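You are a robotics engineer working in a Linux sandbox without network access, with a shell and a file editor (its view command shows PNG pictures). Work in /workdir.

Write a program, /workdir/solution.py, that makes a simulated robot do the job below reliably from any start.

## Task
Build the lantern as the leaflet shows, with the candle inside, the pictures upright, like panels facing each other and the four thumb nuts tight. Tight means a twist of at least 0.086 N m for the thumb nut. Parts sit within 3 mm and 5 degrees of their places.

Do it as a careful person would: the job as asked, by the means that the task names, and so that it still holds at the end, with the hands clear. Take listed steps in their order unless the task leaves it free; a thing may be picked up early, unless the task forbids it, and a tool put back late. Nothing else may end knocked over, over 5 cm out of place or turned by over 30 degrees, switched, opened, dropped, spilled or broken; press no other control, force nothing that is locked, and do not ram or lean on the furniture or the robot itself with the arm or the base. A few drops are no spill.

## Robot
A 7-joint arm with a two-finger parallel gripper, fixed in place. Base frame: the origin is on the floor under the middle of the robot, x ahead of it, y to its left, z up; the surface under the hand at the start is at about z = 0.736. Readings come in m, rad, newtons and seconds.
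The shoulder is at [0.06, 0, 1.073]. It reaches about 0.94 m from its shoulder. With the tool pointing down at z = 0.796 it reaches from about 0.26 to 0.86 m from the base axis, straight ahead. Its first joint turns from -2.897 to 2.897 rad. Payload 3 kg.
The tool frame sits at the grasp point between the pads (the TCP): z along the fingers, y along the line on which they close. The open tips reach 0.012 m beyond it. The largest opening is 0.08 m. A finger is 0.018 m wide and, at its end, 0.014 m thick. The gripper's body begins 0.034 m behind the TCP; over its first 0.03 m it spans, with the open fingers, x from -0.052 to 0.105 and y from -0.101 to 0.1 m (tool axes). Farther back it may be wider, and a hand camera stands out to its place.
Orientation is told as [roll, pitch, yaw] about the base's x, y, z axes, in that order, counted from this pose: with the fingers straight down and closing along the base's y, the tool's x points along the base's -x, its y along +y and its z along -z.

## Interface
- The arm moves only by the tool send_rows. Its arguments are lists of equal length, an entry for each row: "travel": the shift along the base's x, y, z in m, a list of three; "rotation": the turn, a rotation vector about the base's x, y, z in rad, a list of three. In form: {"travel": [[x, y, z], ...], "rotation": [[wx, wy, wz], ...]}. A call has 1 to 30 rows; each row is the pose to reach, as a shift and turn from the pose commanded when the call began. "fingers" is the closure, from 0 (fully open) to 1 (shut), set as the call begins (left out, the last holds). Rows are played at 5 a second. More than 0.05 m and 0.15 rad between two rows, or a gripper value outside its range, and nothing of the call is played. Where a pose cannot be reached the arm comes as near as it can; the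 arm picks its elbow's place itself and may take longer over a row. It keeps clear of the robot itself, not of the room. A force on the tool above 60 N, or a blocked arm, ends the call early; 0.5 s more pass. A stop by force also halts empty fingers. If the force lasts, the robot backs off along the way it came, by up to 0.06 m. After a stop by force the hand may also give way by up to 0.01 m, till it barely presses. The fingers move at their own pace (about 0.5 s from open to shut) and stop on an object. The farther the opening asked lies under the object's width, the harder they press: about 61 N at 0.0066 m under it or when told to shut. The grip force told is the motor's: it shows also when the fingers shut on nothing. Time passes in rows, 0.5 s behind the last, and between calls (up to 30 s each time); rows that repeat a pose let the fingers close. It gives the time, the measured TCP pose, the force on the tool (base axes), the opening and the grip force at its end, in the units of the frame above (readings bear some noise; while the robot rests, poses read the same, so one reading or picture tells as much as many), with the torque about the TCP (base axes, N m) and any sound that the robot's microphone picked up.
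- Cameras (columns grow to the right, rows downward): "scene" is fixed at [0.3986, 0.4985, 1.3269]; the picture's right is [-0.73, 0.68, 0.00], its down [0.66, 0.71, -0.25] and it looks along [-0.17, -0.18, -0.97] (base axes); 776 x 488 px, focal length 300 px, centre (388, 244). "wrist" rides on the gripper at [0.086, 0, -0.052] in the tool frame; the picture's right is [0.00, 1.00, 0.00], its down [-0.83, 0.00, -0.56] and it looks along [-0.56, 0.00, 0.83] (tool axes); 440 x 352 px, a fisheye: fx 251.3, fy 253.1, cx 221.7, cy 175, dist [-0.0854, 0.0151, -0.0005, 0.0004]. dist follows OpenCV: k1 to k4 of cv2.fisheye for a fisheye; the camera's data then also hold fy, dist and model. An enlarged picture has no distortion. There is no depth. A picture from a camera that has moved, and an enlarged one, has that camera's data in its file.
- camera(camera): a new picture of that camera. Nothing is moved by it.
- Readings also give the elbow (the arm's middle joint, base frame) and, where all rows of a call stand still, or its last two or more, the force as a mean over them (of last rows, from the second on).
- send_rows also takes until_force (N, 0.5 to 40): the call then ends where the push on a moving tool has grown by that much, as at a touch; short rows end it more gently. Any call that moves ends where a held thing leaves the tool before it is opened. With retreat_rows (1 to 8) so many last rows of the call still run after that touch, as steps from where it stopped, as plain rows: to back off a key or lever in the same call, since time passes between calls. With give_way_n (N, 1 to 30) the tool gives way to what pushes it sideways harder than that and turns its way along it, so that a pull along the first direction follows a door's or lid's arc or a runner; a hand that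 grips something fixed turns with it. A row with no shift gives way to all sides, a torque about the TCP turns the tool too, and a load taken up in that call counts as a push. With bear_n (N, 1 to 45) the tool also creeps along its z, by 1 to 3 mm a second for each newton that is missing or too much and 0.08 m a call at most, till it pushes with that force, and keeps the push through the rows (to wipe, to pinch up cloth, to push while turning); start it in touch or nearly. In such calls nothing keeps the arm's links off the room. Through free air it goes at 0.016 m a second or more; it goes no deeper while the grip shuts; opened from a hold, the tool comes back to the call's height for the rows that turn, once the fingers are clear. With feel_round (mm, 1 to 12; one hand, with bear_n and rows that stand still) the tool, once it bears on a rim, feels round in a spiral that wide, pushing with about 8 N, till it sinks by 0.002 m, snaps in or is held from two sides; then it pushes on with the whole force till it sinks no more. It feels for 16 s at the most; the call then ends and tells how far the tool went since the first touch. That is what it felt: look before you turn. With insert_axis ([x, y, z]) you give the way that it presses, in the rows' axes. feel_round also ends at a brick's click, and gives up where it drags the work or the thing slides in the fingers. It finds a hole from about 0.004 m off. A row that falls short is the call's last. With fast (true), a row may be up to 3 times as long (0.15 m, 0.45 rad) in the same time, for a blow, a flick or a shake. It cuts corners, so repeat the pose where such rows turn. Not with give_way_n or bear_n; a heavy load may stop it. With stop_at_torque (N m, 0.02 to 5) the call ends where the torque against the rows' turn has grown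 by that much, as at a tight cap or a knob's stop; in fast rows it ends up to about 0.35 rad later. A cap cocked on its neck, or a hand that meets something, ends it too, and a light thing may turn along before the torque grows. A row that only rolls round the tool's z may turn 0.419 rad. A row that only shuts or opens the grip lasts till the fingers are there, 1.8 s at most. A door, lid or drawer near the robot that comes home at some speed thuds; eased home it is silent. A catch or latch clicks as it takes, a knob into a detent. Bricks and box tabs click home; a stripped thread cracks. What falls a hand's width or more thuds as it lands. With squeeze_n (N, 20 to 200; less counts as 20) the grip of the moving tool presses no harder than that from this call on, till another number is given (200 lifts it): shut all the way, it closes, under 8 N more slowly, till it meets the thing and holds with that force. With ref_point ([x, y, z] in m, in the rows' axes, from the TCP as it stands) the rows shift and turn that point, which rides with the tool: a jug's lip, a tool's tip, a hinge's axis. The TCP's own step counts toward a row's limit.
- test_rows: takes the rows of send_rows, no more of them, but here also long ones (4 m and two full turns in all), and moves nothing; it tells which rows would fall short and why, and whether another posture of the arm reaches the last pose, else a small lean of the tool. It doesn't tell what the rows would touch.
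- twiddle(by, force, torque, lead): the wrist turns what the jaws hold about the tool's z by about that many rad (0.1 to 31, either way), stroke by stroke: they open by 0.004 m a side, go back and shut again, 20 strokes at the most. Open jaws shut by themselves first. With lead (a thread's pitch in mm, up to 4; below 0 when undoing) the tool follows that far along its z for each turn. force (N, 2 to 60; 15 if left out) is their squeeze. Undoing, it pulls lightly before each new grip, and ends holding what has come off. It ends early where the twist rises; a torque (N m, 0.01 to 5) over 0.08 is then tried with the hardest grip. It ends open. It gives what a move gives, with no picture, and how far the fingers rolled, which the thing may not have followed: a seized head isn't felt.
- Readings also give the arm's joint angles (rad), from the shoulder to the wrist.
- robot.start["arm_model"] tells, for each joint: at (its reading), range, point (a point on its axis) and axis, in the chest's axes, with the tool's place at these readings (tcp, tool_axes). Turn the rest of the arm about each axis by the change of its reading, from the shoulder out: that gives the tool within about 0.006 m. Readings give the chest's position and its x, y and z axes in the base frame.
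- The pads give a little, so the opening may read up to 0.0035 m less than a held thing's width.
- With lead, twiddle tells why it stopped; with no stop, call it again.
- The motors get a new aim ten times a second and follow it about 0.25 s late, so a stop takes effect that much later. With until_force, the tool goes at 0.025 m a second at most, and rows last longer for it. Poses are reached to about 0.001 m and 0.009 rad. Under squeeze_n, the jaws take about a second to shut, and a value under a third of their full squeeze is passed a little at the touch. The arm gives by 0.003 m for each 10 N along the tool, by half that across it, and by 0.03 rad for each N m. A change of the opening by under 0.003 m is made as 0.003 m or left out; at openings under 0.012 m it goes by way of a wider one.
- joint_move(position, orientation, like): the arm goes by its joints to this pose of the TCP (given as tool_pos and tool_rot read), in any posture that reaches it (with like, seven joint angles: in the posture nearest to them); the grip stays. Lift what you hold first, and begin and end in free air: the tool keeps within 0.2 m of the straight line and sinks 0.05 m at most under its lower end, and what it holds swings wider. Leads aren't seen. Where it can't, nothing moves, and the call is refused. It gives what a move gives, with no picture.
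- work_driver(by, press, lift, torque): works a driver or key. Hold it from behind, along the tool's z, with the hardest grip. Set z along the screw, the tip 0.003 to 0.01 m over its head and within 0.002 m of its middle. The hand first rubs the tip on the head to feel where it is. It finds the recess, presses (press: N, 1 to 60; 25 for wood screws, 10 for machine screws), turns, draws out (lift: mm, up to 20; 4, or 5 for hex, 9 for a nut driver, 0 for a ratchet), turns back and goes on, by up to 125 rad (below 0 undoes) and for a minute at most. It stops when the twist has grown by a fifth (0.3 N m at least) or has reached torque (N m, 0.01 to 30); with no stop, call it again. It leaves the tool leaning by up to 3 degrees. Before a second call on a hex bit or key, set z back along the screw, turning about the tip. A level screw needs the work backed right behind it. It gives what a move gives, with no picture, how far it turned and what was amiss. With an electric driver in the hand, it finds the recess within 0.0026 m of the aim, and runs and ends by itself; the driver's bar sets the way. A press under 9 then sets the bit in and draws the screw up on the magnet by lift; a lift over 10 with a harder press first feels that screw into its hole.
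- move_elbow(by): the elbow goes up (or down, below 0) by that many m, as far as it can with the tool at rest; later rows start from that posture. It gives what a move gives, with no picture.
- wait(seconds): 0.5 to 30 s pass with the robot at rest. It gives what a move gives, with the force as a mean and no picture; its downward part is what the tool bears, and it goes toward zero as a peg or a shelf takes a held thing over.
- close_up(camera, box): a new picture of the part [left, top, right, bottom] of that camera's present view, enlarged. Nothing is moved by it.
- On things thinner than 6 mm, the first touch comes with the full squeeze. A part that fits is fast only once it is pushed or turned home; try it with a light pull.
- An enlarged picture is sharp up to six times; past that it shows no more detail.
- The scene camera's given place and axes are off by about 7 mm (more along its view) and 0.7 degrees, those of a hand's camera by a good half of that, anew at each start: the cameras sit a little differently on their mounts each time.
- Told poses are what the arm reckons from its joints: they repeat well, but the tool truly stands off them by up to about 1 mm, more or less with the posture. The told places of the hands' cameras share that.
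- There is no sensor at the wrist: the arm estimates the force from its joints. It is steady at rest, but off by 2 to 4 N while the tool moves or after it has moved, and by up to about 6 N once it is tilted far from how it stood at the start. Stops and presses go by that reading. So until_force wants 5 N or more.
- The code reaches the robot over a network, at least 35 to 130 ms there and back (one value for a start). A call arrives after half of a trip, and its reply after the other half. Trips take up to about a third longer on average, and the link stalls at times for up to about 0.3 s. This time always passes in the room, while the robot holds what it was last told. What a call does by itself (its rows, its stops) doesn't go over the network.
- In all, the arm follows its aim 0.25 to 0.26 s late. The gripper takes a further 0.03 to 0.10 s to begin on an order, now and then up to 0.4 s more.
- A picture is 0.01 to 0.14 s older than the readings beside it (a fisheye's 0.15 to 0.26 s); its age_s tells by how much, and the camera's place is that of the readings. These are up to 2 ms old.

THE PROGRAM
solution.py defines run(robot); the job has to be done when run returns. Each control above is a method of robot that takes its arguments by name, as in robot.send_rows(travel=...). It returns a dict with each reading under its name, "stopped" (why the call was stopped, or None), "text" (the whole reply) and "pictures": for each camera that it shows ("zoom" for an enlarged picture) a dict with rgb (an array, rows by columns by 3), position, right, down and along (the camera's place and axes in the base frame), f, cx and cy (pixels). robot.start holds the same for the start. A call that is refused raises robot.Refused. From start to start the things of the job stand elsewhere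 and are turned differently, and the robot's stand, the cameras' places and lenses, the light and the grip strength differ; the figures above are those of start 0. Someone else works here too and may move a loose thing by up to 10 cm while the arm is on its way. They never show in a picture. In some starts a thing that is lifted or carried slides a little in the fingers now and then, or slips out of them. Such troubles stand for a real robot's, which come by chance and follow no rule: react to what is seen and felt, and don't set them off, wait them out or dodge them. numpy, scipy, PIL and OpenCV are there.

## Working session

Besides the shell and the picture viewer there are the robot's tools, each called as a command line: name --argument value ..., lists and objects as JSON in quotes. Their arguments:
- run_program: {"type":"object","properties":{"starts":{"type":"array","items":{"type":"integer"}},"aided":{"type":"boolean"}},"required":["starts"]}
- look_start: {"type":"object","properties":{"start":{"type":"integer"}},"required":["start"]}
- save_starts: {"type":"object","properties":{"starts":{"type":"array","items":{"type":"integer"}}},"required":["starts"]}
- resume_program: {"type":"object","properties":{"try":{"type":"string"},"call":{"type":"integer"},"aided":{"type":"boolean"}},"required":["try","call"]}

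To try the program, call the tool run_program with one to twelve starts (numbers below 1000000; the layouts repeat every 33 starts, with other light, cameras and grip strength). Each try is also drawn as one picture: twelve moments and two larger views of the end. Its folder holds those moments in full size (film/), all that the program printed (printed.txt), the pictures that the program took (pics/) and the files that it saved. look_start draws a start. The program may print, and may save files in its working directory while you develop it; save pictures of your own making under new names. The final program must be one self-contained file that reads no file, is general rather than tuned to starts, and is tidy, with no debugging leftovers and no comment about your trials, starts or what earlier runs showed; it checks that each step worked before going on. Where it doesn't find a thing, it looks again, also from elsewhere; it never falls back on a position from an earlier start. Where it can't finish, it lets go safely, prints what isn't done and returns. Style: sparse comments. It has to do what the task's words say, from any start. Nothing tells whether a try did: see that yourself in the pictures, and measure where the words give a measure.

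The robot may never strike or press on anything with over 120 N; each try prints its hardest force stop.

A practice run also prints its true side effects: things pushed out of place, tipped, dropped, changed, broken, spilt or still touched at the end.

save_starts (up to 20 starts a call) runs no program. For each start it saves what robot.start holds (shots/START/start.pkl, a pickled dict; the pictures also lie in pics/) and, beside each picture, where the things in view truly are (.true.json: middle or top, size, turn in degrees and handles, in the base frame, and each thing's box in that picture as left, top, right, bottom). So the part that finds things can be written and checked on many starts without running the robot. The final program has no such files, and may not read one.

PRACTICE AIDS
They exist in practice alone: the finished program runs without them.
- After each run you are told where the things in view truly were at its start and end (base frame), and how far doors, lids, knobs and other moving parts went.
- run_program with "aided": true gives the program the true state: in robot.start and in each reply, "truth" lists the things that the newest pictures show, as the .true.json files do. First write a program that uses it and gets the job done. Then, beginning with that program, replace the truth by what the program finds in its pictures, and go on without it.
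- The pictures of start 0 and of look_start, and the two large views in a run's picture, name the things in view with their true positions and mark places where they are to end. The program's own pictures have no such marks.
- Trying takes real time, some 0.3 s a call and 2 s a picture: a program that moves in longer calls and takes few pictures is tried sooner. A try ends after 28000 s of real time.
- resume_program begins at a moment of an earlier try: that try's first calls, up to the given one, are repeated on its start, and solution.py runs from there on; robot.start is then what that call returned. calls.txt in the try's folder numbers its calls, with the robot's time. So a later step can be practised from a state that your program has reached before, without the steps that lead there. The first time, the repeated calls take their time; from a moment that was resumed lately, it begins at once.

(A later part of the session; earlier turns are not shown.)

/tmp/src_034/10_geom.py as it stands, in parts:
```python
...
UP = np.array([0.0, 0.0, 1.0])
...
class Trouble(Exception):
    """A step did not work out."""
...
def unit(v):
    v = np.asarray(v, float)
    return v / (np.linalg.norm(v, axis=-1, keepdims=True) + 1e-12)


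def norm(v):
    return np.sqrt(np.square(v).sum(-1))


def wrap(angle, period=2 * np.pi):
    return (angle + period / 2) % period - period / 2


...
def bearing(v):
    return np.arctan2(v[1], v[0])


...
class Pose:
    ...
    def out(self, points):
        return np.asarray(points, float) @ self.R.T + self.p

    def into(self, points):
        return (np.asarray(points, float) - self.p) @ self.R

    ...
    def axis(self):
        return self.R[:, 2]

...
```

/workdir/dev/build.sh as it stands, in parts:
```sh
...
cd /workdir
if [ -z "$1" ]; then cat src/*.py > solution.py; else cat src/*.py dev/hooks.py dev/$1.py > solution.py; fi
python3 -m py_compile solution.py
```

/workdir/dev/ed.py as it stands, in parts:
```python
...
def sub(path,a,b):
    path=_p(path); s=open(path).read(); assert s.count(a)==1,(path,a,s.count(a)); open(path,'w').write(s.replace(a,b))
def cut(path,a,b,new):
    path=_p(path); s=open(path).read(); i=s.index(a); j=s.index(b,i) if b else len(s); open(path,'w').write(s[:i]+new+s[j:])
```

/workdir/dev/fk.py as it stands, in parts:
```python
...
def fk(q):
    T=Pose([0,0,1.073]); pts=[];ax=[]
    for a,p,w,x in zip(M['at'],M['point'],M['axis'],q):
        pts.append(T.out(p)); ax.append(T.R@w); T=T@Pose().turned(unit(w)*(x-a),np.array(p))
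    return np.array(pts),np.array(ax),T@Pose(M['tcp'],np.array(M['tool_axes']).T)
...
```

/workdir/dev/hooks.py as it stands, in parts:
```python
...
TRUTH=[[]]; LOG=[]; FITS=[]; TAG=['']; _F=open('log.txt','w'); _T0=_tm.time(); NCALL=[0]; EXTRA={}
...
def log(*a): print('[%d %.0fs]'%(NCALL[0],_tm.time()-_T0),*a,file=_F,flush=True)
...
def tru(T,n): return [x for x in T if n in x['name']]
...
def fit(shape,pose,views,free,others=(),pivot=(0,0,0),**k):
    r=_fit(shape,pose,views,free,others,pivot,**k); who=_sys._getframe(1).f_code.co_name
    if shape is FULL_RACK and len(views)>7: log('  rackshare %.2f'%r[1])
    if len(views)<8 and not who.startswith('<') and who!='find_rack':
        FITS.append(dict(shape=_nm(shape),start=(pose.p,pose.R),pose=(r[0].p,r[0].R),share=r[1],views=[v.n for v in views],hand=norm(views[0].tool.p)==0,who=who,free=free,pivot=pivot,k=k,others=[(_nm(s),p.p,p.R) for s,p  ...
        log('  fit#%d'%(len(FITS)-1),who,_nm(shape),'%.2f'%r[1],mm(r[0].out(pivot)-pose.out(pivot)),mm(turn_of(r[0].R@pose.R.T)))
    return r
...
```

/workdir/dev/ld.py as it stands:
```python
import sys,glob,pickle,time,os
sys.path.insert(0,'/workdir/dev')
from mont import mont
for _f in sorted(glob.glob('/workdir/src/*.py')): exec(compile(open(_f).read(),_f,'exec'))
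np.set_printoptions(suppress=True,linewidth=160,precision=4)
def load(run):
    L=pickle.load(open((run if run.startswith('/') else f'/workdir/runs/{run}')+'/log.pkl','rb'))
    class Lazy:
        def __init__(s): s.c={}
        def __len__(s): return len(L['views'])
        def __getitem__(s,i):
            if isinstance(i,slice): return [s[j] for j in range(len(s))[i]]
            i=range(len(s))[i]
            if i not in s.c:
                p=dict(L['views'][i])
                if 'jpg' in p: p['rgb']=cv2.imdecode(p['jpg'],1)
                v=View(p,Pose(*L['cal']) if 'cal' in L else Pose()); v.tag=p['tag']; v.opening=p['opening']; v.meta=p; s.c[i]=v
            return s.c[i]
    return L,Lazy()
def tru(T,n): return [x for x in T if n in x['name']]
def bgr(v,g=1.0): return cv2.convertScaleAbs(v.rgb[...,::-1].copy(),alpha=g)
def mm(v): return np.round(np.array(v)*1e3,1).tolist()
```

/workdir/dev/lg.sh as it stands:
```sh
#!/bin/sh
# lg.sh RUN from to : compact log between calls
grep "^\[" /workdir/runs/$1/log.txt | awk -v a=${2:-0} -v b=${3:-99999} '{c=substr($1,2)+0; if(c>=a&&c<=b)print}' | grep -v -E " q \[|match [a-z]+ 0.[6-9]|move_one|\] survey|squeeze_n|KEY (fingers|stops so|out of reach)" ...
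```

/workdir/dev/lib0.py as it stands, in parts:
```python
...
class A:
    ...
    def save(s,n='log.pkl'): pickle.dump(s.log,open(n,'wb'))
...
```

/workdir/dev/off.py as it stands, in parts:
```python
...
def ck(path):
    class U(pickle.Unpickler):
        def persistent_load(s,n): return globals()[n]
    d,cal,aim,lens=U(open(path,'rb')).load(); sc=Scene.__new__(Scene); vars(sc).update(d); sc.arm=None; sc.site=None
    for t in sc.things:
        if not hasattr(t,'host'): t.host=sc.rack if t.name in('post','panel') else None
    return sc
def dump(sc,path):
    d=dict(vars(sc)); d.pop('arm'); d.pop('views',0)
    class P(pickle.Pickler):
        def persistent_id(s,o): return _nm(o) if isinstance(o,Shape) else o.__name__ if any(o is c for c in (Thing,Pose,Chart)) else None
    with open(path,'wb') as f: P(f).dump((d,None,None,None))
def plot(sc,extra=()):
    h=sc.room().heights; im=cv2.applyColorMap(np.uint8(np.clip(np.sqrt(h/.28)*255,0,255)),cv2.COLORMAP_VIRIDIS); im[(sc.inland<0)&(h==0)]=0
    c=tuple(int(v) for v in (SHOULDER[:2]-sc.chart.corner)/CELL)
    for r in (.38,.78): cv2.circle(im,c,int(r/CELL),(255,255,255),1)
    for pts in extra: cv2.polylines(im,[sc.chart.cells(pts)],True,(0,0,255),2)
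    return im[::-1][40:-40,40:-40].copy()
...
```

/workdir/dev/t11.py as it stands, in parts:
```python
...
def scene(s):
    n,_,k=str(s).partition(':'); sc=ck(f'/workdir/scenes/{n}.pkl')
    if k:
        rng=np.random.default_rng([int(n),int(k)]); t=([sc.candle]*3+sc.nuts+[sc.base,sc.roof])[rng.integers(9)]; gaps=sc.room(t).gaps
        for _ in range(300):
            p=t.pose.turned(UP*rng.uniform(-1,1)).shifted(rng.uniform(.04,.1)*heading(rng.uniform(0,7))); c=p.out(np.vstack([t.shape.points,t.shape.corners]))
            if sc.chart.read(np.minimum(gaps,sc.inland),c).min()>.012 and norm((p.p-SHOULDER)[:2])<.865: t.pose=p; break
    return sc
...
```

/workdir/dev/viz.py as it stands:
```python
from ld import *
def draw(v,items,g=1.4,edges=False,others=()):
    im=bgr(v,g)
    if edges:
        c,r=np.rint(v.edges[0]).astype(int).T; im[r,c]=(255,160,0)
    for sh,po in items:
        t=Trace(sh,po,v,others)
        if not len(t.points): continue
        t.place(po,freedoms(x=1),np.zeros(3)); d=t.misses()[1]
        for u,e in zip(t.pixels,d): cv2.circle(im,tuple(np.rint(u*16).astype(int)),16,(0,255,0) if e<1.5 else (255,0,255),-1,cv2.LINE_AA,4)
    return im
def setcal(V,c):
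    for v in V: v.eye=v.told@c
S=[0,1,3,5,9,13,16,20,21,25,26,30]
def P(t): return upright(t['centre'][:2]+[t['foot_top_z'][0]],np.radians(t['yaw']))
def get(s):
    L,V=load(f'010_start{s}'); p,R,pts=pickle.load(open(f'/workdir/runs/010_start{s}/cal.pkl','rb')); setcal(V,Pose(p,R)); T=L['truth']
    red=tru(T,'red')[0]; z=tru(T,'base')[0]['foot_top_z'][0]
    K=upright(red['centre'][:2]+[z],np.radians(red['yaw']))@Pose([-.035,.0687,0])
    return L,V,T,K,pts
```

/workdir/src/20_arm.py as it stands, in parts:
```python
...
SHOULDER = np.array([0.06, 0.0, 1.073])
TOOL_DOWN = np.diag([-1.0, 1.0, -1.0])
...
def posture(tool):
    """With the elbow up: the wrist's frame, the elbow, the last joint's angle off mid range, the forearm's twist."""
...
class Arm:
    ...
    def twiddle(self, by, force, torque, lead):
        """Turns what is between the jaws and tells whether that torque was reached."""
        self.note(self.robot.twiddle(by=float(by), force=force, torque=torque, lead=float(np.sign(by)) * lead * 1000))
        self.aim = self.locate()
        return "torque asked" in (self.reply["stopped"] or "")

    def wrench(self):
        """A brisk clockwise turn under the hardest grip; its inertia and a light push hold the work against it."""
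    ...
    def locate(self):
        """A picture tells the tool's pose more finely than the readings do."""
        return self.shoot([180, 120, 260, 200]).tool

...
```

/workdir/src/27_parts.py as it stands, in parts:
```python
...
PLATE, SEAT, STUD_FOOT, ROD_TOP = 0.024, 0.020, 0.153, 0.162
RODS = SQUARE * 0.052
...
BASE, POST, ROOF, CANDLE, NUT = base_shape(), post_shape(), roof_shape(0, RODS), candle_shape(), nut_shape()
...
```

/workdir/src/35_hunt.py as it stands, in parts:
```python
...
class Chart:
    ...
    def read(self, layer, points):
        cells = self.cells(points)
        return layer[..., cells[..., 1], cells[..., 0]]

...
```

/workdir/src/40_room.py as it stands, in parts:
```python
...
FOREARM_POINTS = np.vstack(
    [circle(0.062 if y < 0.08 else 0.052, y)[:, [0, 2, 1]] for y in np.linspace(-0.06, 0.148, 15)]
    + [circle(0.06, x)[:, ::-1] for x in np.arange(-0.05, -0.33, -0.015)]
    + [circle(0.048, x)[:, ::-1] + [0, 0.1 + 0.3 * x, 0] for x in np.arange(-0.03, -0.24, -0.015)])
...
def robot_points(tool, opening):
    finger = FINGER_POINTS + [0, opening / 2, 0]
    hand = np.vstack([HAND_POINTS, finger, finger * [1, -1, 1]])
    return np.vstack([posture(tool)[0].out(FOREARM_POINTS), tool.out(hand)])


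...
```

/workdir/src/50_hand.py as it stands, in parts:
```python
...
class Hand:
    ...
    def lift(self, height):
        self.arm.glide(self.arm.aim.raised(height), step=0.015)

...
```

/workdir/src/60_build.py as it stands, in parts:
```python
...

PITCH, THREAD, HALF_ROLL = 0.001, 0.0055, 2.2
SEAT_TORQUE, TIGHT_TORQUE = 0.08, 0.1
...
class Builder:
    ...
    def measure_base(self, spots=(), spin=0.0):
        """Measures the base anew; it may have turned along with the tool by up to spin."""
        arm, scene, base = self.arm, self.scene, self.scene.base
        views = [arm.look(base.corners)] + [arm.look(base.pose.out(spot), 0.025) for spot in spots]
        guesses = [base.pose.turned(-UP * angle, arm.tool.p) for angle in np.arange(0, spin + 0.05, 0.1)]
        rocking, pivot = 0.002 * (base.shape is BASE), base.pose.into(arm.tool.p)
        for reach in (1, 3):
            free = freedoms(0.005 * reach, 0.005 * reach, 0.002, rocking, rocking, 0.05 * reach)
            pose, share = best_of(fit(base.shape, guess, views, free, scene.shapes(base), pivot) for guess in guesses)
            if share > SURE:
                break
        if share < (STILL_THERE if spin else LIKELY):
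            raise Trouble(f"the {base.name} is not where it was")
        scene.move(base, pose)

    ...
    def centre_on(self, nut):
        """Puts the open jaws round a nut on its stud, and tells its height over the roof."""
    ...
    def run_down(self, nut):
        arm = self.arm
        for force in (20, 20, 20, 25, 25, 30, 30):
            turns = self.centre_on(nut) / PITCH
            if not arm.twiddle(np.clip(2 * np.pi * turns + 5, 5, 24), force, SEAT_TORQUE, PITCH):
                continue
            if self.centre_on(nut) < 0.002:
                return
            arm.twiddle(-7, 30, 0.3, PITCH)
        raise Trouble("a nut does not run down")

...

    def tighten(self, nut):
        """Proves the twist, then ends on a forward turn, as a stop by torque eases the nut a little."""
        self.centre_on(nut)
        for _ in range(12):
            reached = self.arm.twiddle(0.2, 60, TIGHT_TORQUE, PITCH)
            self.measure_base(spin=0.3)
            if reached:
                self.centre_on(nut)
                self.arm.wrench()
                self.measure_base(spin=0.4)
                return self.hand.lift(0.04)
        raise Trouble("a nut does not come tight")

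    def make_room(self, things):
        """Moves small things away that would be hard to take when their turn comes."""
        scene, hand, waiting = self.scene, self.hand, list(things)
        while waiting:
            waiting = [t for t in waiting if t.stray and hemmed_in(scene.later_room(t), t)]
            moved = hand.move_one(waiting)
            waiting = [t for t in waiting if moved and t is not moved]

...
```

```bash
cd /workdir && cat > dev/t34.py <<'E'
import pickle,sys,re,glob,numpy as np
for r in sys.argv[1:]:
  for d in sorted(glob.glob(f'runs/{r}_start*')):
    L=pickle.load(open(d+'/log.pkl','rb')); F=[f for f in L['fits'] if f['who']=='measure_base']
    B=[f['pose'][0][2] for f in F if f['shape']=='BASE']
    if not B: continue
    z=B[-1]; Z=np.array([f['pose'][0][2] for f in F if f['shape']=='LANTERN'])-z
    lg=open(d+'/log.txt').read(); N=[]
    for m in re.finditer(r"asked for[^\n]*\n[^\n]*\n[^\n]*fit#(\d+) centre_on",lg): N.append(L['fits'][int(m.group(1))]['pose'][0][2]-.153-z)
    R=[f for f in F if f['shape']=='BASE'][-1]['pose'][1]
    if len(Z): print(d[5:],'base',np.round(1e3*(np.array(B[-4:-1])-z),1),'tilt %.1f'%(1e3*np.hypot(*R[:2,2])),'lantern %.1f..%.1f'%(1e3*Z.min(),1e3*Z.max()),'seated',np.round(1e3*np.array(N),1))
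E
timeout 400 python3 dev/t34.py 042 035
```

```text
042_start1045 base [-0.3 -0.4  0.1] tilt 1.8 lantern -3.9..0.3 seated [-0.1 -0.1 -0.  -0. ]
042_start1056 base [-0.1 -0.3 -0.2] tilt 1.8 lantern -0.4..0.3 seated [ 0.2  0.4 -0.   0.2]
042_start1059 base [-0.3 -0.2  0.1] tilt 2.1 lantern -0.5..0.1 seated [-0.  -0.1 -0.   0.1]
042_start1062 base [-0.4 -0.4 -0.4] tilt 0.6 lantern -0.9..-0.1 seated [-0.8 -0.4 -0.1  0. ]
042_start1065 base [-0.4 -0.2 -0.6] tilt 1.6 lantern -0.7..0.1 seated [ 0.1 -0.1 -0.   0.2]
042_start1068 base [-0.1 -0.1 -0.1] tilt 3.0 lantern -0.2..1.2 seated [0.4 0.4 0.5 0.4]
042_start1071 base [ 0.1 -0.  -0.3] tilt 1.4 lantern -1.1..0.3 seated [ 0.1 -0.   0.1  0.5]
042_start1074 base [-0.3 -0.2  0. ] tilt 0.9 lantern -0.6..0.1 seated [-0.   0.   0.2 -0.1]
042_start1077 base [-0.3 -0.4 -0.4] tilt 1.3 lantern -0.5..0.5 seated [-0.2 -0.2 -0.3]
042_start1080 base [-0.9 -0.5 -0.2] tilt 1.8 lantern -1.3..0.2 seated [-0.  -0.2 -0.   0.1]
042_start1083 base [-0.   0.  -0.1] tilt 1.5 lantern -0.7..0.2 seated [-0.   0.1  0.1  0.2]
035_start1000 base [-0.8 -0.1 -0.4] tilt 1.4 lantern -3.7..-0.1 seated [-0.1 -0.3]
035_start1003 base [-0.1  0.1  0.2] tilt 1.4 lantern -0.3..0.4 seated [0.2 0.2 0.3 0.2]
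035_start1006 base [-0.2 -0.2 -0.1] tilt 1.7 lantern -0.7..0.5 seated [0.4 0.3 0.4 0.2]
035_start1009 base [-0.2 -0.3 -0.3] tilt 1.3 lantern -0.3..-0.1 seated [0.  0.2]
035_start1015 base [-0.2 -0.3 -0.2] tilt 1.1 lantern -3.0..0.0 seated [-0.  -0.2 -0.2 -0. ]
035_start1018 base [-0.3 -0.6 -0.1] tilt 1.1 lantern -2.2..0.6 seated [-0.   0.  -0.3  0.1]
035_start1021 base [-0.4 -0.6 -0.2] tilt 1.2 lantern -2.1..0.0 seated [ 0.2 -0.   0.1  0.1]
035_start1024 base [-0.4 -0.4 -0.2] tilt 2.4 lantern -2.8..1.4 seated [-0.   0.  -0.1 -0.2 -0.3]
035_start1027 base [-0.5 -0.1 -0.1] tilt 3.1 lantern -0.9..-0.1 seated [-0.3 -0.1 -0.   0. ]
035_start1030 base [-0.4 -0.4 -0.4] tilt 1.4 lantern -2.5..-0.1 seated [-0.1 -0.1 -0.2  0.1]
```

```bash
cd /workdir && PYTHONPATH=dev python3 - <<'E'
from ed import *
sub('60','''        rocking, pivot = 0.002 * (base.shape is BASE), base.pose.into(arm.tool.p)''','''        play, pivot = 0.002 * (base.shape is BASE), base.pose.into(arm.tool.p)''')
sub('60','0.002, rocking, rocking, 0.05 * reach)','play, play, play, 0.05 * reach)')
cut('60','    def tighten(self, nut)','    def make_room','''    def tighten(self, nut):
        """Proves that the nut resists, then ends on a forward turn, as a stop by torque eases it a little."""
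        arm, base = self.arm, self.scene.base
        for _ in range(12):
            self.centre_on(nut)
            yaw, reached = base.pose.yaw, arm.twiddle(0.2, 60, TIGHT_TORQUE, PITCH)
            self.measure_base(spin=0.3)
            if reached or wrap(yaw - base.pose.yaw) > 0.12:
                if self.centre_on(nut) > SEATED:
                    self.run_down(nut)
                arm.wrench()
                self.measure_base(spin=0.4)
                return self.hand.lift(0.04)
        raise Trouble("a nut does not come tight")

''')
sub('60','self.centre_on(nut) < 0.002','self.centre_on(nut) < SEATED')
sub('60','PITCH, THREAD, HALF_ROLL = 0.001, 0.0055, 2.2','PITCH, THREAD, SEATED, HALF_ROLL = 0.001, 0.0055, 0.002, 2.2')
sub('dev/hooks.py',"who=_sys._getframe(1).f_code.co_name\n","who=_sys._getframe(1).f_code.co_name\n    if 'measure_base' in _sys._getframe(1).f_code.co_qualname: who='measure_base'\n")
sub('dev/hooks.py',"        log('  fit#%d'","        if who!='measure_base' or r[1]>.3: log('  fit#%d'")
open('dev/hooks.py','a').write('''
_wr=Arm.wrench
def _w(self):
    def rel():
        T=TRUTH[0]; ro=tru(T,'roof')
        if not ro: return np.zeros(2)
        n=min(tru(T,'nut'),key=lambda x:norm(self.tool.p-x['centre'])); return np.array([ro[0]['yaw']-n['yaw'],ro[0]['yaw']])
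    a=rel(); q=self.reply['joint angles'][6]; _wr(self); self.locate(); log('    WRENCH nut/roof',(rel()-a+180)%360-180,'q7',q)
Arm.wrench=_w
''')
E
python3 --version; dev/build.sh e0; dev/lg.sh 042_start1077 66 80; sed -n '/^    def run_down/,/^    def make_room/p' src/60_build.py
```

```text
Python 3.13.15
[66] fit#8 take NUT 0.76 [0.7 0.3 0] [0 0 -14.0]
[71] KEY the forearm leant on something up to 7 N 
[73] KEY the forearm leant on something up to 9 N 
[74] LOWER short 1.3 at 0.9 [0.4 -0.7 -0.1]
[75] KEY the forearm leant on something up to 19 N 
[77] KEY the forearm leant on something up to 9 N 
[77] TROUBLE make_room the arm was stopped on its way
[77] recover
[79] put_away
[79] plan nut None
[79] plan nut tilt 0.18/0.18 clear 0.002/0.022
[79] set_down
    def run_down(self, nut):
        arm = self.arm
        for force in (20, 20, 20, 25, 25, 30, 30):
            turns = self.centre_on(nut) / PITCH
            if not arm.twiddle(np.clip(2 * np.pi * turns + 5, 5, 24), force, SEAT_TORQUE, PITCH):
                continue
            if self.centre_on(nut) < SEATED:
                return
            arm.twiddle(-7, 30, 0.3, PITCH)
        raise Trouble("a nut does not run down")

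    def start_thread(self, slots):
        """Sets a nut on its stud and rolls it into the thread before the jaws first open."""
        arm, nut = self.arm, self.insert(self.scene.nuts, slots)
        for drop in (PITCH, 0):
            arm.play([arm.aim.turned(-UP * angle, nut.pose.p).raised(-drop) for angle in np.linspace(0, HALF_ROLL, 18)])
        self.hand.let_go()
        return nut

    def screw_on(self, rod):
        slots = [upright(rod + UP * (ROOF_TOP + THREAD), yaw) for yaw in TURNS]
        nut = self.occupant(self.scene.nuts, slots[0], 0.008) or self.start_thread(slots)
        nut.host = self.scene.base
        self.run_down(nut)
        self.hand.lift(0.04)

    def tighten(self, nut):
        """Proves that the nut resists, then ends on a forward turn, as a stop by torque eases it a little."""
        arm, base = self.arm, self.scene.base
        for _ in range(12):
            self.centre_on(nut)
            yaw, reached = base.pose.yaw, arm.twiddle(0.2, 60, TIGHT_TORQUE, PITCH)
            self.measure_base(spin=0.3)
            if reached or wrap(yaw - base.pose.yaw) > 0.12:
                if self.centre_on(nut) > SEATED:
                    self.run_down(nut)
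                arm.wrench()
                self.measure_base(spin=0.4)
                return self.hand.lift(0.04)
        raise Trouble("a nut does not come tight")

    def make_room(self, things):
```

```bash
cd /workdir && dev/lg.sh 042_start1077 50 66 | cut -c1-150;  dev/lg.sh 042_start1077 80 215 | grep -v match | cut -c1-110; grep -l leant runs/0[34]*/log.txt; cd dev; cat > t35.py <<'E'
from off import *
import re
run='042_start1077'
p=sorted(glob.glob(f'../runs/{run}/ck*'),key=lambda p:int(re.search(r'ck(\d+)',p).group(1)))[0]
sc=ck(p); L,V=load(run); X=dict(L['texts'])
for c in (70,71,73,74,75,77):
    if c not in X: continue
    g=lambda k:np.array(eval(re.search(k+r': (.*)',X[c]).group(1)))
    tool=Pose(g('tool_pos'),Rotation.from_euler('xyz',g('tool_rot')).as_matrix()@TOOL_DOWN); w,e,roll,tw=posture(tool)
    P=robot_points(tool,.03); tops=sc.base.pose.out(RODS+UP*ROD_TOP)
    print(c,g('tool_pos'),g('joint angles'),'elbow',g('elbow'),'model',e,'tw %.2f'%tw,'stretch %.3f'%norm(w.p-SHOULDER),'tilt %.2f'%(np.pi-tool.tilt),'rod dist',norm(P[:,None]-tops).min(0))
im=plot(sc); 
E
timeout 100 python3 t35.py
```

```text
[53] fit#2 sense_grip NUT 0.46 [-0.6 0.6 -1.5] [0 0 0]
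[53] fit#4 sense_grip NUT 0.73 [0 0 -0] [0 0 0]
[53] GRIP nut mid [-2.8 0.1 5.2] true-est [-1.3 -0.4 0.7]
[53] plan nut None
[53] plan nut tilt 0.19/0.18 clear 0.022/0.008
[53] set_down
[55] fit#5 sense_grip NUT 0.75 [0 0 0.1] [0 0 0]
[55] fit#7 sense_grip NUT 0.75 [0.1 -0.1 -0] [0 0 0]
[55] GRIP nut mid [-2.9 0.1 5.3] true-est [-0.6 -0.1 0.9]
[60] LOWER short 1.6 at 1.7 [-0.4 -0.1 -0.2]
[62] plan nut None
[62] plan nut tilt 0.19/0.19 clear 0.004/0.022
[62] take nut
[66] fit#8 take NUT 0.76 [0.7 0.3 0] [0 0 -14.0]
[83] fit#9 sense_grip NUT 0.78 [1.8 1.2 -0.1] [0 0 0]
[83] fit#11 sense_grip NUT 0.82 [0 0 0] [0 0 0]
[83] GRIP nut mid [1.5 0.2 6.9] true-est [0 0 -0.3]
[88] LOWER short 1.4 at 1.0 [0 1.7 1.9]
[90] look_again
[116] bring_base
[116] make_room
[116] plan nut None
[116] plan nut None
[116] plan base tilt 0.10/0.10 clear 0.034/0.034
[116] take base
[119] fit#12 take BASE 0.86 [0.2 0.2 0] [0 0 -0.1]
[123] LOWER short 0.1 at -0.4 [0.8 -0.7 0.8]
[127] fit#13 sense_grip BASE 0.18 [0.3 -0.8 -1.6] [17.3 -25.8 -6.7]
[127] fit#15 sense_grip BASE 0.81 [0.4 0.3 0.3] [1.9 -1.1 7.5]
[127] GRIP base mid [-0.1 56.0 84.5] true-est [0.4 -0.4 0.5]
[127] set_down
[129] fit#16 sense_grip BASE 0.21 [0.2 -0.4 1.7] [24.8 -26.0 35.3]
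[129] fit#18 sense_grip BASE 0.84 [0.1 0 -0] [0.5 0.1 1.9]
[129] GRIP base mid [-3.1 46.0 92.2] true-est [-0.4 0.3 -0.5]
[134] LOWER short 2.4 at 1.9 [1.4 0.2 -7.3]
[137] fit#19 measure_base BASE 0.87 [0.1 -0.5 -0.2] [0 0.3 -17.4]
[137] bring_base
[137] install
[137] plan candle tilt 0.00/0.00 clear 0.014/0.014
[137] take candle
[140] fit#20 take CANDLE 0.88 [1.0 0.7 0] [0 0 0]
[144] LOWER short 0.3 at 0.7 [-0.4 0.4 1.1]
[148] fit#21 sense_grip CANDLE 0.82 [0.2 -0.1 -0.1] [0 0 -0]
[148] fit#23 sense_grip CANDLE 0.83 [-0.1 0 0.1] [0 0 -0]
[148] GRIP candle mid [0.6 0.1 6.6] true-est [0.3 0.3 0.6]
[150] fit#24 measure_base BASE 0.86 [0 -0.6 -0] [0.2 0 -1.0]
[154] ALIGNED tool-axes [-0.1 0.3 -0.2] [0.4 1.3 1.2]
[156] LOWER short 0.4 at 0.8 [0.4 -0.1 1.7]
[158] LOWER short 0.7 at 0.8 [0.3 -0.6 4.5]
[161] fit#25 install CANDLE 0.77 [-0.2 0 0] [0 0 0.2]
[161] make_room
[161] plan nut None
[161] plan nut tilt 0.38/0.38 clear 0.008/0.014
[161] take nut
[165] fit#26 take NUT 0.87 [-0.1 0.5 0] [0 0 1.5]
[171] LOWER short -0.2 at -0.4 [2.1 -0.3 1.3]
[175] fit#27 sense_grip NUT 0.67 [1.1 -1.0 -0.9] [0 0 -0]
[175] fit#29 sense_grip NUT 0.89 [0 0 -0] [0 0 -0]
[175] GRIP nut mid [4.6 -0.7 5.5] true-est [-1.2 0 1.0]
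[175] set_down
[177] fit#30 sense_grip NUT 0.90 [0 0 -0] [0 0 0]
[177] fit#32 sense_grip NUT 0.92 [0 0 0] [0 0 0]
[177] GRIP nut mid [4.6 -0.7 5.5] true-est [-1.0 0.5 1.1]
[182] LOWER short 1.5 at 1.2 [1.1 0.7 4.0]
[184] install
[184] plan post tilt 0.00/0.00 clear 0.014/0.008
[184] take post
[187] fit#33 take POST 0.98 [-0.1 -0.2 -0] [2.2 -1.7 -10.4]
[193] LOWER short -0.5 at -0.6 [-0.1 -0.7 0.1]
[197] fit#34 sense_grip POST 0.82 [0.2 0.3 -0.1] [2.8 1.3 5.9]
[197] fit#36 sense_grip POST 0.82 [0 0 -0] [0.2 -0.1 1.2]
[197] GRIP post mid [0.8 0.1 53.9] true-est [0 0.1 0.2]
[199] fit#37 measure_base BASE 0.87 [0.2 0.4 0.4] [-0.6 0.9 1.0]
[207] ALIGNED tool-axes [0.1 0.3 0.7] [5.8 4.3 0.3]
[209] LOWER short 0.1 at 0.6 [0.8 -1.2 1.7]
[211] LOWER short -0.1 at -0.5 [0.2 -0.8 1.4]
[213] LOWER short 0.2 at 0.7 [0 -0.8 0.6]
[215] LOWER short 0.6 at 0.6 [0.1 -1.4 2.0]
runs/042_start1077/log.txt
runs/042_start1083/log.txt
71 [ 0.5881 -0.5751  0.7484] [-1.023  1.173  0.326  1.131 -0.606  0.784 -2.103] elbow [ 0.2502 -0.2611  1.1231] model [ 0.2813 -0.2328  1.1319] tw 0.21 stretch 0.677 tilt 0.20 rod dist [0.0234 0.0141 0.0171 0.0269]
73 [ 0.5877 -0.5741  0.7475] [-1.023  1.175  0.326  1.129 -0.6    0.789 -2.098] elbow [ 0.2502 -0.2611  1.1231] model [ 0.2816 -0.2328  1.1314] tw 0.21 stretch 0.678 tilt 0.19 rod dist [0.0234 0.0141 0.0175 0.0264]
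75 [ 0.5875 -0.5739  0.7467] [-1.023  1.178  0.33   1.122 -0.597  0.798 -2.103] elbow [ 0.25   -0.2609  1.122 ] model [ 0.2816 -0.233   1.1302] tw 0.20 stretch 0.678 tilt 0.18 rod dist [0.024  0.0148 0.0174 0.0266]
77 [ 0.587  -0.5738  0.7758] [-1.035  1.112  0.34   1.169 -0.585  0.822 -2.108] elbow [ 0.2459 -0.2591  1.143 ] model [ 0.2786 -0.2297  1.1514] tw 0.19 stretch 0.673 tilt 0.18 rod dist [0.0123 0.0317 0.0139 0.039 ]
```

```bash
cd /workdir && grep -B8 -A6 leant runs/042_start1083/log.txt | cut -c1-150 | head -40; cd dev; cat fk.py; cat > t36.py <<'E'
from off import *
import re
D=[]
for d in sorted(glob.glob('../runs/042_start*')+glob.glob('../runs/035_start*')):
    if '1012' in d: continue
    L=pickle.load(open(d+'/log.pkl','rb'))
    for c,t in L['texts']:
        g=lambda k:np.array(eval(re.search(k+r': (.*)',t).group(1)))
        tool=Pose(g('tool_pos'),Rotation.from_euler('xyz',g('tool_rot')).as_matrix()@TOOL_DOWN)
        if c>45 and tool.p[2]<1.0: D.append((int(d[-4:]),c,tool.p,tool.R,g('joint angles'),g('elbow')))
pickle.dump(D,open('/workdir/v/post.pkl','wb')); print(len(D))
E
timeout 300 python3 t36.py
```

```text
[86 250s]   fit#12 sense_grip NUT 0.92 [0.4, -0.1, -0.4] [0.9, 5.1, 4.7]
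[86 250s]   fit#13 sense_grip NUT 0.82 [-0.0, 0.0, 0.0] [0.0, 0.0, 0.0]
[86 250s]     GRIP nut mid [-1.4, -0.0, 7.7] true-est [1.3, 0.1, 0.0]
[89 254s]     LOWER short 0.8 at 0.6 [0.8, 0.8, 1.0]
[91 256s]   plan nut None
[91 257s]   plan nut tilt 0.38/0.38 clear 0.002/0.014
[91 257s] take nut
[94 261s]   fit#14 take NUT 0.73 [0.0, -0.3, 0.0] [0.0, 0.0, -14.8]
[97 264s]     KEY the wrist leant on something, up to 26 N 
[100 265s]     LOWER short -0.1 at 0.2 [-0.1, 1.7, 0.4]
[101 266s]     send_rows {'fingers': 1, 'squeeze_n': 200} stop:  F [-0.2, 1.7, 0.3] T [-0.31, -0.09, -0.12] w 0.0168 
[104 269s]   fit#15 sense_grip NUT 0.78 [-0.1, -0.2, 0.2] [-0.0, -0.0, 0.0]
[104 269s]   fit#16 sense_grip NUT 0.88 [-0.7, 0.0, 0.5] [-0.8, -11.9, -2.0]
[104 269s]   fit#17 sense_grip NUT 0.79 [-0.1, -0.0, 0.0] [-0.0, -0.0, -0.0]
[104 269s]     GRIP nut mid [0.2, 0.1, 8.4] true-est [0.3, -0.1, -0.4]
from ld import *
M=pickle.load(open('/workdir/shots/4/start.pkl','rb'))['arm_model']
def fk(q):
    T=Pose([0,0,1.073]); pts=[];ax=[]
    for a,p,w,x in zip(M['at'],M['point'],M['axis'],q):
        pts.append(T.out(p)); ax.append(T.R@w); T=T@Pose().turned(unit(w)*(x-a),np.array(p))
    return np.array(pts),np.array(ax),T@Pose(M['tcp'],np.array(M['tool_axes']).T)
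if __name__=='__main__':
  for n,q in dict(s1012=[0.302,-1.206,1.194,2.051,1.07,1.71,1.283],c2=[0.466,-1.262,1.056,2.424,1.129,1.513,-0.819],c10=[-0.073,-1.255,1.23,1.838,1.4,2.023,-0.11],c21=[0.178,-1.724,1.037,1.77,1.44,1.754,2.072],s55=[0.934,-0.668,1.087,2.424,0.644,1.157,1.621],s154=[0.695,-0.346,0.997,2.197,0.316,1.157,1.532]).items():
    p,a,t=fk(q); f0=p[4]-.384*a[4]; u=(.17-f0[1])/(p[4]-f0)[1]; print(n,'elbow',p[3].round(3),'forearm',f0.round(3),p[4].round(3),'at pole y',(f0+u*(p[4]-f0)).round(3),t.p.round(3))
7366
```

```bash
cd /workdir/dev; cat > t37.py <<'E'
from fk import *
from off import ck
import re
D=pickle.load(open('/workdir/v/post.pkl','rb')); A=[]
for s,c,p,R,q,e in D:
    tool=Pose(p,R); w,em,roll,tw=posture(tool); P,ax,t=fk(q)
    u=unit(P[4]-SHOULDER); side=unit(np.cross(UP,u)); upv=np.cross(u,side); sw=np.arctan2((e-SHOULDER)@side,(e-SHOULDER)@upv)
    f=ax[4]*np.sign(ax[4]@w.R[:,0]); h=ax[5]*np.sign(ax[5]@w.R[:,1]); W=Pose(P[4],np.c_[f,h,np.cross(f,h)])
    err=W.out(FOREARM_POINTS)-w.out(FOREARM_POINTS)
    A.append((sw,roll,tool.axis@side,bearing(p-SHOULDER),norm(w.p-SHOULDER),q[2],norm(err).max(),err[:,2].min(),s))
A=np.array(A); np.save('/workdir/v/A.npy',A)
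print('swivel pct',np.percentile(A[:,0],[1,10,50,90,99])); print('err',np.percentile(A[:,6],[50,90,99]),np.percentile(A[:,7],[50,10,1]))
X=np.c_[A[:,1:5],np.ones(len(A))]; k=np.linalg.lstsq(X,A[:,0],rcond=None)[0]; print(k,A[:,0].std(),(A[:,0]-X@k).std())
for s in np.unique(A[:,8]): m=A[:,8]==s; print(int(s),'%.2f+-%.2f'%(A[m,0].mean(),A[m,0].std()),'res %.2f+-%.2f'%((A[m,0]-X[m]@k).mean(),(A[m,0]-X[m]@k).std()),A[m,0][::40].round(2))
E
timeout 300 python3 t37.py; cd ..; python3 - <<'E'
import pickle
X=dict(pickle.load(open('runs/042_start1083/log.pkl','rb'))['texts'])
for c in range(92,100):
    if c in X: print(c,[l for l in X[c].split('\n') if l.startswith(('tool_','joint a','the','elbow'))])
E
```

```text
swivel pct [-0.4833 -0.2452 -0.0058  0.2842  0.5377]
err [0.04   0.1005 0.1884] [-0.0034 -0.019  -0.0705]
[-0.0768 -0.1029 -0.0457  0.029   0.003 ] 0.21828430631889706 0.18300567039110052
1000 0.21+-0.33 res 0.20+-0.28 [-0.2   0.06  0.18  0.84 -0.36  0.24  0.39  0.83  0.44]
1003 -0.02+-0.21 res -0.02+-0.18 [-0.38  0.26  0.06  0.07  0.18 -0.08 -0.22  0.23 -0.24 -0.17]
1006 -0.01+-0.20 res -0.02+-0.16 [-0.52 -0.25 -0.18  0.34  0.19  0.14  0.07  0.11 -0.1  -0.08]
1009 0.04+-0.17 res 0.01+-0.15 [-0.    0.02 -0.1   0.29  0.03 -0.4 ]
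1015 0.08+-0.19 res 0.05+-0.18 [ 0.14  0.34  0.2   0.05 -0.29 -0.2  -0.26  0.07  0.11]
1018 -0.08+-0.13 res -0.06+-0.13 [-0.35 -0.07 -0.03  0.02  0.08 -0.02  0.   -0.35 -0.1 ]
1021 -0.04+-0.24 res -0.01+-0.19 [-0.05  0.02 -0.15 -0.23  0.21  0.35 -0.13 -0.5   0.02  0.22 -0.02]
1024 0.02+-0.19 res -0.02+-0.12 [-0.22  0.14 -0.03  0.16  0.09 -0.41 -0.05  0.24]
1027 0.09+-0.24 res 0.01+-0.18 [-0.3  -0.31 -0.09  0.28  0.27  0.43 -0.03  0.54  0.19]
1030 -0.02+-0.17 res 0.01+-0.13 [-0.21  0.03 -0.12  0.03  0.15  0.05  0.01 -0.05 -0.11]
1045 0.04+-0.14 res 0.07+-0.16 [-0.01  0.02  0.15  0.06  0.09 -0.12 -0.05  0.01 -0.2 ]
1056 0.01+-0.19 res 0.03+-0.16 [-0.26 -0.05  0.16  0.13 -0.02 -0.23 -0.39 -0.3   0.15]
1059 0.06+-0.22 res 0.06+-0.18 [-0.38  0.07  0.26  0.27  0.22 -0.07  0.12  0.16 -0.19  0.  ]
1062 0.17+-0.21 res 0.09+-0.17 [-0.25  0.37  0.3   0.32  0.27  0.38  0.38 -0.03  0.31]
1065 -0.13+-0.19 res -0.12+-0.14 [-0.27 -0.23 -0.34  0.07 -0.    0.15  0.05  0.06 -0.17  0.1 ]
1068 0.01+-0.20 res 0.02+-0.15 [-0.22 -0.19 -0.04  0.4   0.14 -0.09 -0.25  0.26 -0.1  -0.06]
1071 -0.00+-0.17 res -0.02+-0.13 [-0.11  0.01  0.11  0.02  0.26  0.12 -0.07 -0.1  -0.1 ]
1074 0.01+-0.19 res 0.02+-0.17 [ 0.04  0.04  0.04  0.12 -0.21 -0.22  0.26  0.2 ]
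1077 -0.04+-0.23 res -0.10+-0.20 [-0.04 -0.18 -0.05 -0.21  0.2   0.11  0.16  0.09 -0.26  0.33 -0.19]
1080 -0.14+-0.19 res -0.14+-0.13 [-0.24 -0.09 -0.13 -0.08  0.02 -0.2   0.1   0.03  0.14]
1083 0.01+-0.12 res 0.00+-0.10 [-0.   -0.11 -0.01  0.05  0.12 -0.07 -0.03  0.04  0.02]
92 ['tool_pos: [0.6259, 0.093, 0.7945]', 'tool_rot: [0.0, -0.138, 0.485]', 'joint angles: [0.286, 0.525, -0.101, 2.197, 0.304, 0.302, -0.567]', 'elbow: [0.282, 0.0569, 1.305]']
93 ['tool_pos: [0.7588, 0.2906, 0.796]', 'tool_rot: [0.002, -0.379, 0.155]', 'joint angles: [0.618, 0.913, -0.239, 1.578, 0.206, 0.311, 0.162]', 'elbow: [0.3149, 0.1569, 1.2029]']
95 ['tool_pos: [0.7592, 0.2902, 0.7878]', 'tool_rot: [0.001, -0.38, 0.14]', 'joint angles: [0.621, 0.932, -0.244, 1.567, 0.209, 0.304, 0.18]', 'elbow: [0.3172, 0.1592, 1.1971]']
97 ['tool_pos: [0.7586, 0.2903, 0.7558]', 'tool_rot: [0.001, -0.38, 0.141]', 'joint angles: [0.609, 1.004, -0.229, 1.529, 0.213, 0.269, 0.183]', 'elbow: [0.325, 0.162, 1.1748]', 'the wrist leant on something, up to 26 N']
99 ['tool_pos: [0.7597, 0.2907, 0.7558]', 'tool_rot: [0.001, -0.38, 0.14]', 'joint angles: [0.607, 1.005, -0.229, 1.524, 0.213, 0.272, 0.183]', 'elbow: [0.3249, 0.1621, 1.174]']
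```

```bash
cd /workdir; cat dev/t11.py; ls scenes | paste -sd' '
```

```text
"""dry run of the planner on saved scenes. N:k = perturbed start; DROP=n: n random drops of the last nut"""
from off import *
import re
def builder(sc,out):
    class A:
        aim=tool_pose(sc.middle+UP*.35,bearing(sc.middle)); opening=.03
        def glide(s,*g,**k):
            s.top=max(p.p[2] for p in g); s.short=max(norm(within_reach(p).p-p.p) for p in g); s.aim=g[-1]
            if s.short>.003: out.append('SHORT%.0f'%(s.short*1e3))
        def raise_elbow(s):pass
    a=A(); b=Builder(a,sc); h=b.hand
    def clr(t,tool): return sc.room(t).clearance(tool,WIDTH[t.shape]+.012)*1e3
    def take(t,g):
        a.opening=WIDTH[t.shape]+SLACK; h.travel((t.pose@g).raised(.04)); a.aim=t.pose@g; a.opening=WIDTH[t.shape]
        out.append('%s(%.0f°,%.0f'%(t.name[:3] if t.shape is not NUT or t.standing else 'n%d'%sc.nuts.index(t),np.degrees(np.pi-a.aim.tilt),clr(t,a.aim))); h.held,h.grip,t.host=t,g.inv(),None
    def sd(goal):
        t=h.held; h.travel((goal@h.grip.inv()).raised(.02)); tool=goal@h.grip.inv()
        out.append('>%.0f°,%.0f h%.0f d%.0f %s)'%(np.degrees(np.pi-tool.tilt),clr(t,tool),(a.top-tool.p[2])*1e3,norm(goal.p-t.pose.p)*1e3,'up' if goal.tilt<.5 else 'LIE'))
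        sc.move(t,goal); h.held=None; a.aim=tool.raised(.04)
    def install(things,slots):
        if b.occupant(things,slots[0],.002): return
        s=sc.base.pose.inv()@h.take_one([t for t in things if t.host is not sc.base],[sc.base.pose@q for q in slots],GATES[things[0].shape][0]+.016); t=h.held; tool=sc.base.pose@s@h.grip.inv(); h.travel(tool.raised(GATES[t.shape][0]+.014))
        out.append('>%.0f°,%.0f)'%(np.degrees(np.pi-tool.tilt),clr(t,tool)))
        if t.shape is NUT:
            w=[strain(sc.room(t),tool_pose(tool.p,middle_yaw(tool.p)+y),.028,.004) for y in np.linspace(-HALF_ROLL,HALF_ROLL,9)]
            if max(w)>3: out.append('SWEEP%s'%np.round(w,1))
        t.pose,t.host=sc.base.pose@s,sc.base; h.held=None; a.aim=tool.raised(.04)
    h.take=take; h.set_down=sd; h.sense_grip=lambda:0; b.measure_base=lambda *a:0; b.install=install; b.retighten=lambda n:0
    b.screw_on=lambda rod: install(sc.nuts,[upright(rod+UP*(ROOF_TOP+THREAD),y) for y in TURNS])
    return b
def attempt(b,act,args,out):
    for b.hand.doubts in range(5):
        try:
            if b.hand.doubts: b.bring_base()
            act(*args); return True
        except Trouble as e: out.append('TROUBLE%d %s;'%(b.hand.doubts,str(e)[9:22]))
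    out.append('STUCK')
def brief(out):
    if not os.environ.get('FULL'): return 'moves %d'%sum('(' in o for o in out)+' early '+''.join(o[:2] for o in out[:out.index('|') if '|' in out else 99] if '(' in o)+' tight %d '%sum(bool(re.search(r'°,[02]\b',o)) for o in out)+' '.join(o for o in out if o[0] in 'ST')
    return re.sub(r'(pos|pan|roo|nut)\([026]°,(2|4|8|14|22|34)>[06]°,(8|14|22|34)\) ?','',' '.join(out).replace(' >','>'))
def dry(sc,name):
    out=[]; b=builder(sc,out); im=None; olds=[sc.base.pose.out(SQUARE*.07)]
    for nm,act,args in b.steps():
        last=[n for n in sc.nuts if not n.host]
        if len(last)==1 and os.environ.get('DROP'): return drops(sc,b,last[0],act,args,out,name)
        if not attempt(b,act,args,out): break
        if nm=='base': im=plot(sc,olds)
        if act==b.make_room: out.append('|')
    return brief(out),im if im is not None else plot(sc)
def drops(sc,b,n,act,args,out,name):
    rng=np.random.default_rng([int(name),int(os.environ.get('SEED',0))]); keep=[(t,t.pose,t.host) for t in sc.things]; room=sc.room(n); im=plot(sc); res=''; o=n.middle
    solid=Room(sc.chart,sc.z,sc.fixed*(sc.fixed!=np.float32(CLUTTER_HEIGHT)),sc.shapes(n)).heights; gaps=room.gaps
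    while len(res)<int(os.environ['DROP']):
        for t,p,h in keep: t.pose,t.host=p,h
        sc.site=None
        u=np.clip(rng.uniform(-.6,1.4),0,1); c=o+u*(sc.base.pose.p-o)+rng.normal(0,.06,3); loc=sc.base.pose.into(c); roof=np.abs(loc[:2]).max()<.064; c[2]=sc.z+ROOF_TOP*roof
        p=upright(c,rng.uniform(0,7))@on_its_side(NUT); k=p.out(NUT.corners)
        if sc.chart.read(solid,k).max()>(ROOF_TOP+.004)*roof or sc.chart.read(sc.inland,c)<0 or (not roof and sc.chart.read(gaps,c)<.002) or norm((c-SHOULDER)[:2])>.87: continue
        n.pose=p; del out[:]; ok=attempt(b,act,args,out); r='X' if not ok else 'L' if any('lan' in x for x in out) else 'd' if any('TROU' in x for x in out) else '.'; res+=r
        if r!='.' and os.environ.get('FULL'): print('  ',r,c.round(3),brief(out))
        q=sc.chart.cells(c); cv2.circle(im,(int(q[0]-40),int(sc.chart.size-1-q[1]-40)),4,{'X':(0,0,255),'L':(0,165,255),'d':(255,0,255),'.':(255,255,255)}[r],-1)
    return res,im
def scene(s):
    n,_,k=str(s).partition(':'); sc=ck(f'/workdir/scenes/{n}.pkl')
    if k:
        rng=np.random.default_rng([int(n),int(k)]); t=([sc.candle]*3+sc.nuts+[sc.base,sc.roof])[rng.integers(9)]; gaps=sc.room(t).gaps
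        for _ in range(300):
            p=t.pose.turned(UP*rng.uniform(-1,1)).shifted(rng.uniform(.04,.1)*heading(rng.uniform(0,7))); c=p.out(np.vstack([t.shape.points,t.shape.corners]))
            if sc.chart.read(np.minimum(gaps,sc.inland),c).min()>.012 and norm((p.p-SHOULDER)[:2])<.865: t.pose=p; break
    return sc
def job(s):
    t=time.time(); o,im=dry(scene(s),s); print(s,round(time.time()-t),o,flush=True); return im
if __name__=='__main__':
    import multiprocessing as mp
    cv2.setNumThreads(0); names=sys.argv[1:] or S
    mont(mp.Pool(2).map(job,names,1),4,'/workdir/v/a.png',.9,names)
0.pkl 1.pkl 10.pkl 11.pkl 12.pkl 13.pkl 14.pkl 15.pkl 16.pkl 17.pkl 18.pkl 19.pkl 2.pkl 20.pkl 21.pkl 22.pkl 23.pkl 25.pkl 26.pkl 27.pkl 28.pkl 29.pkl 3.pkl 30.pkl 31.pkl 32.pkl 4.pkl 5.pkl 6.pkl 7.pkl 8.pkl 8b.pkl 9.pkl
```

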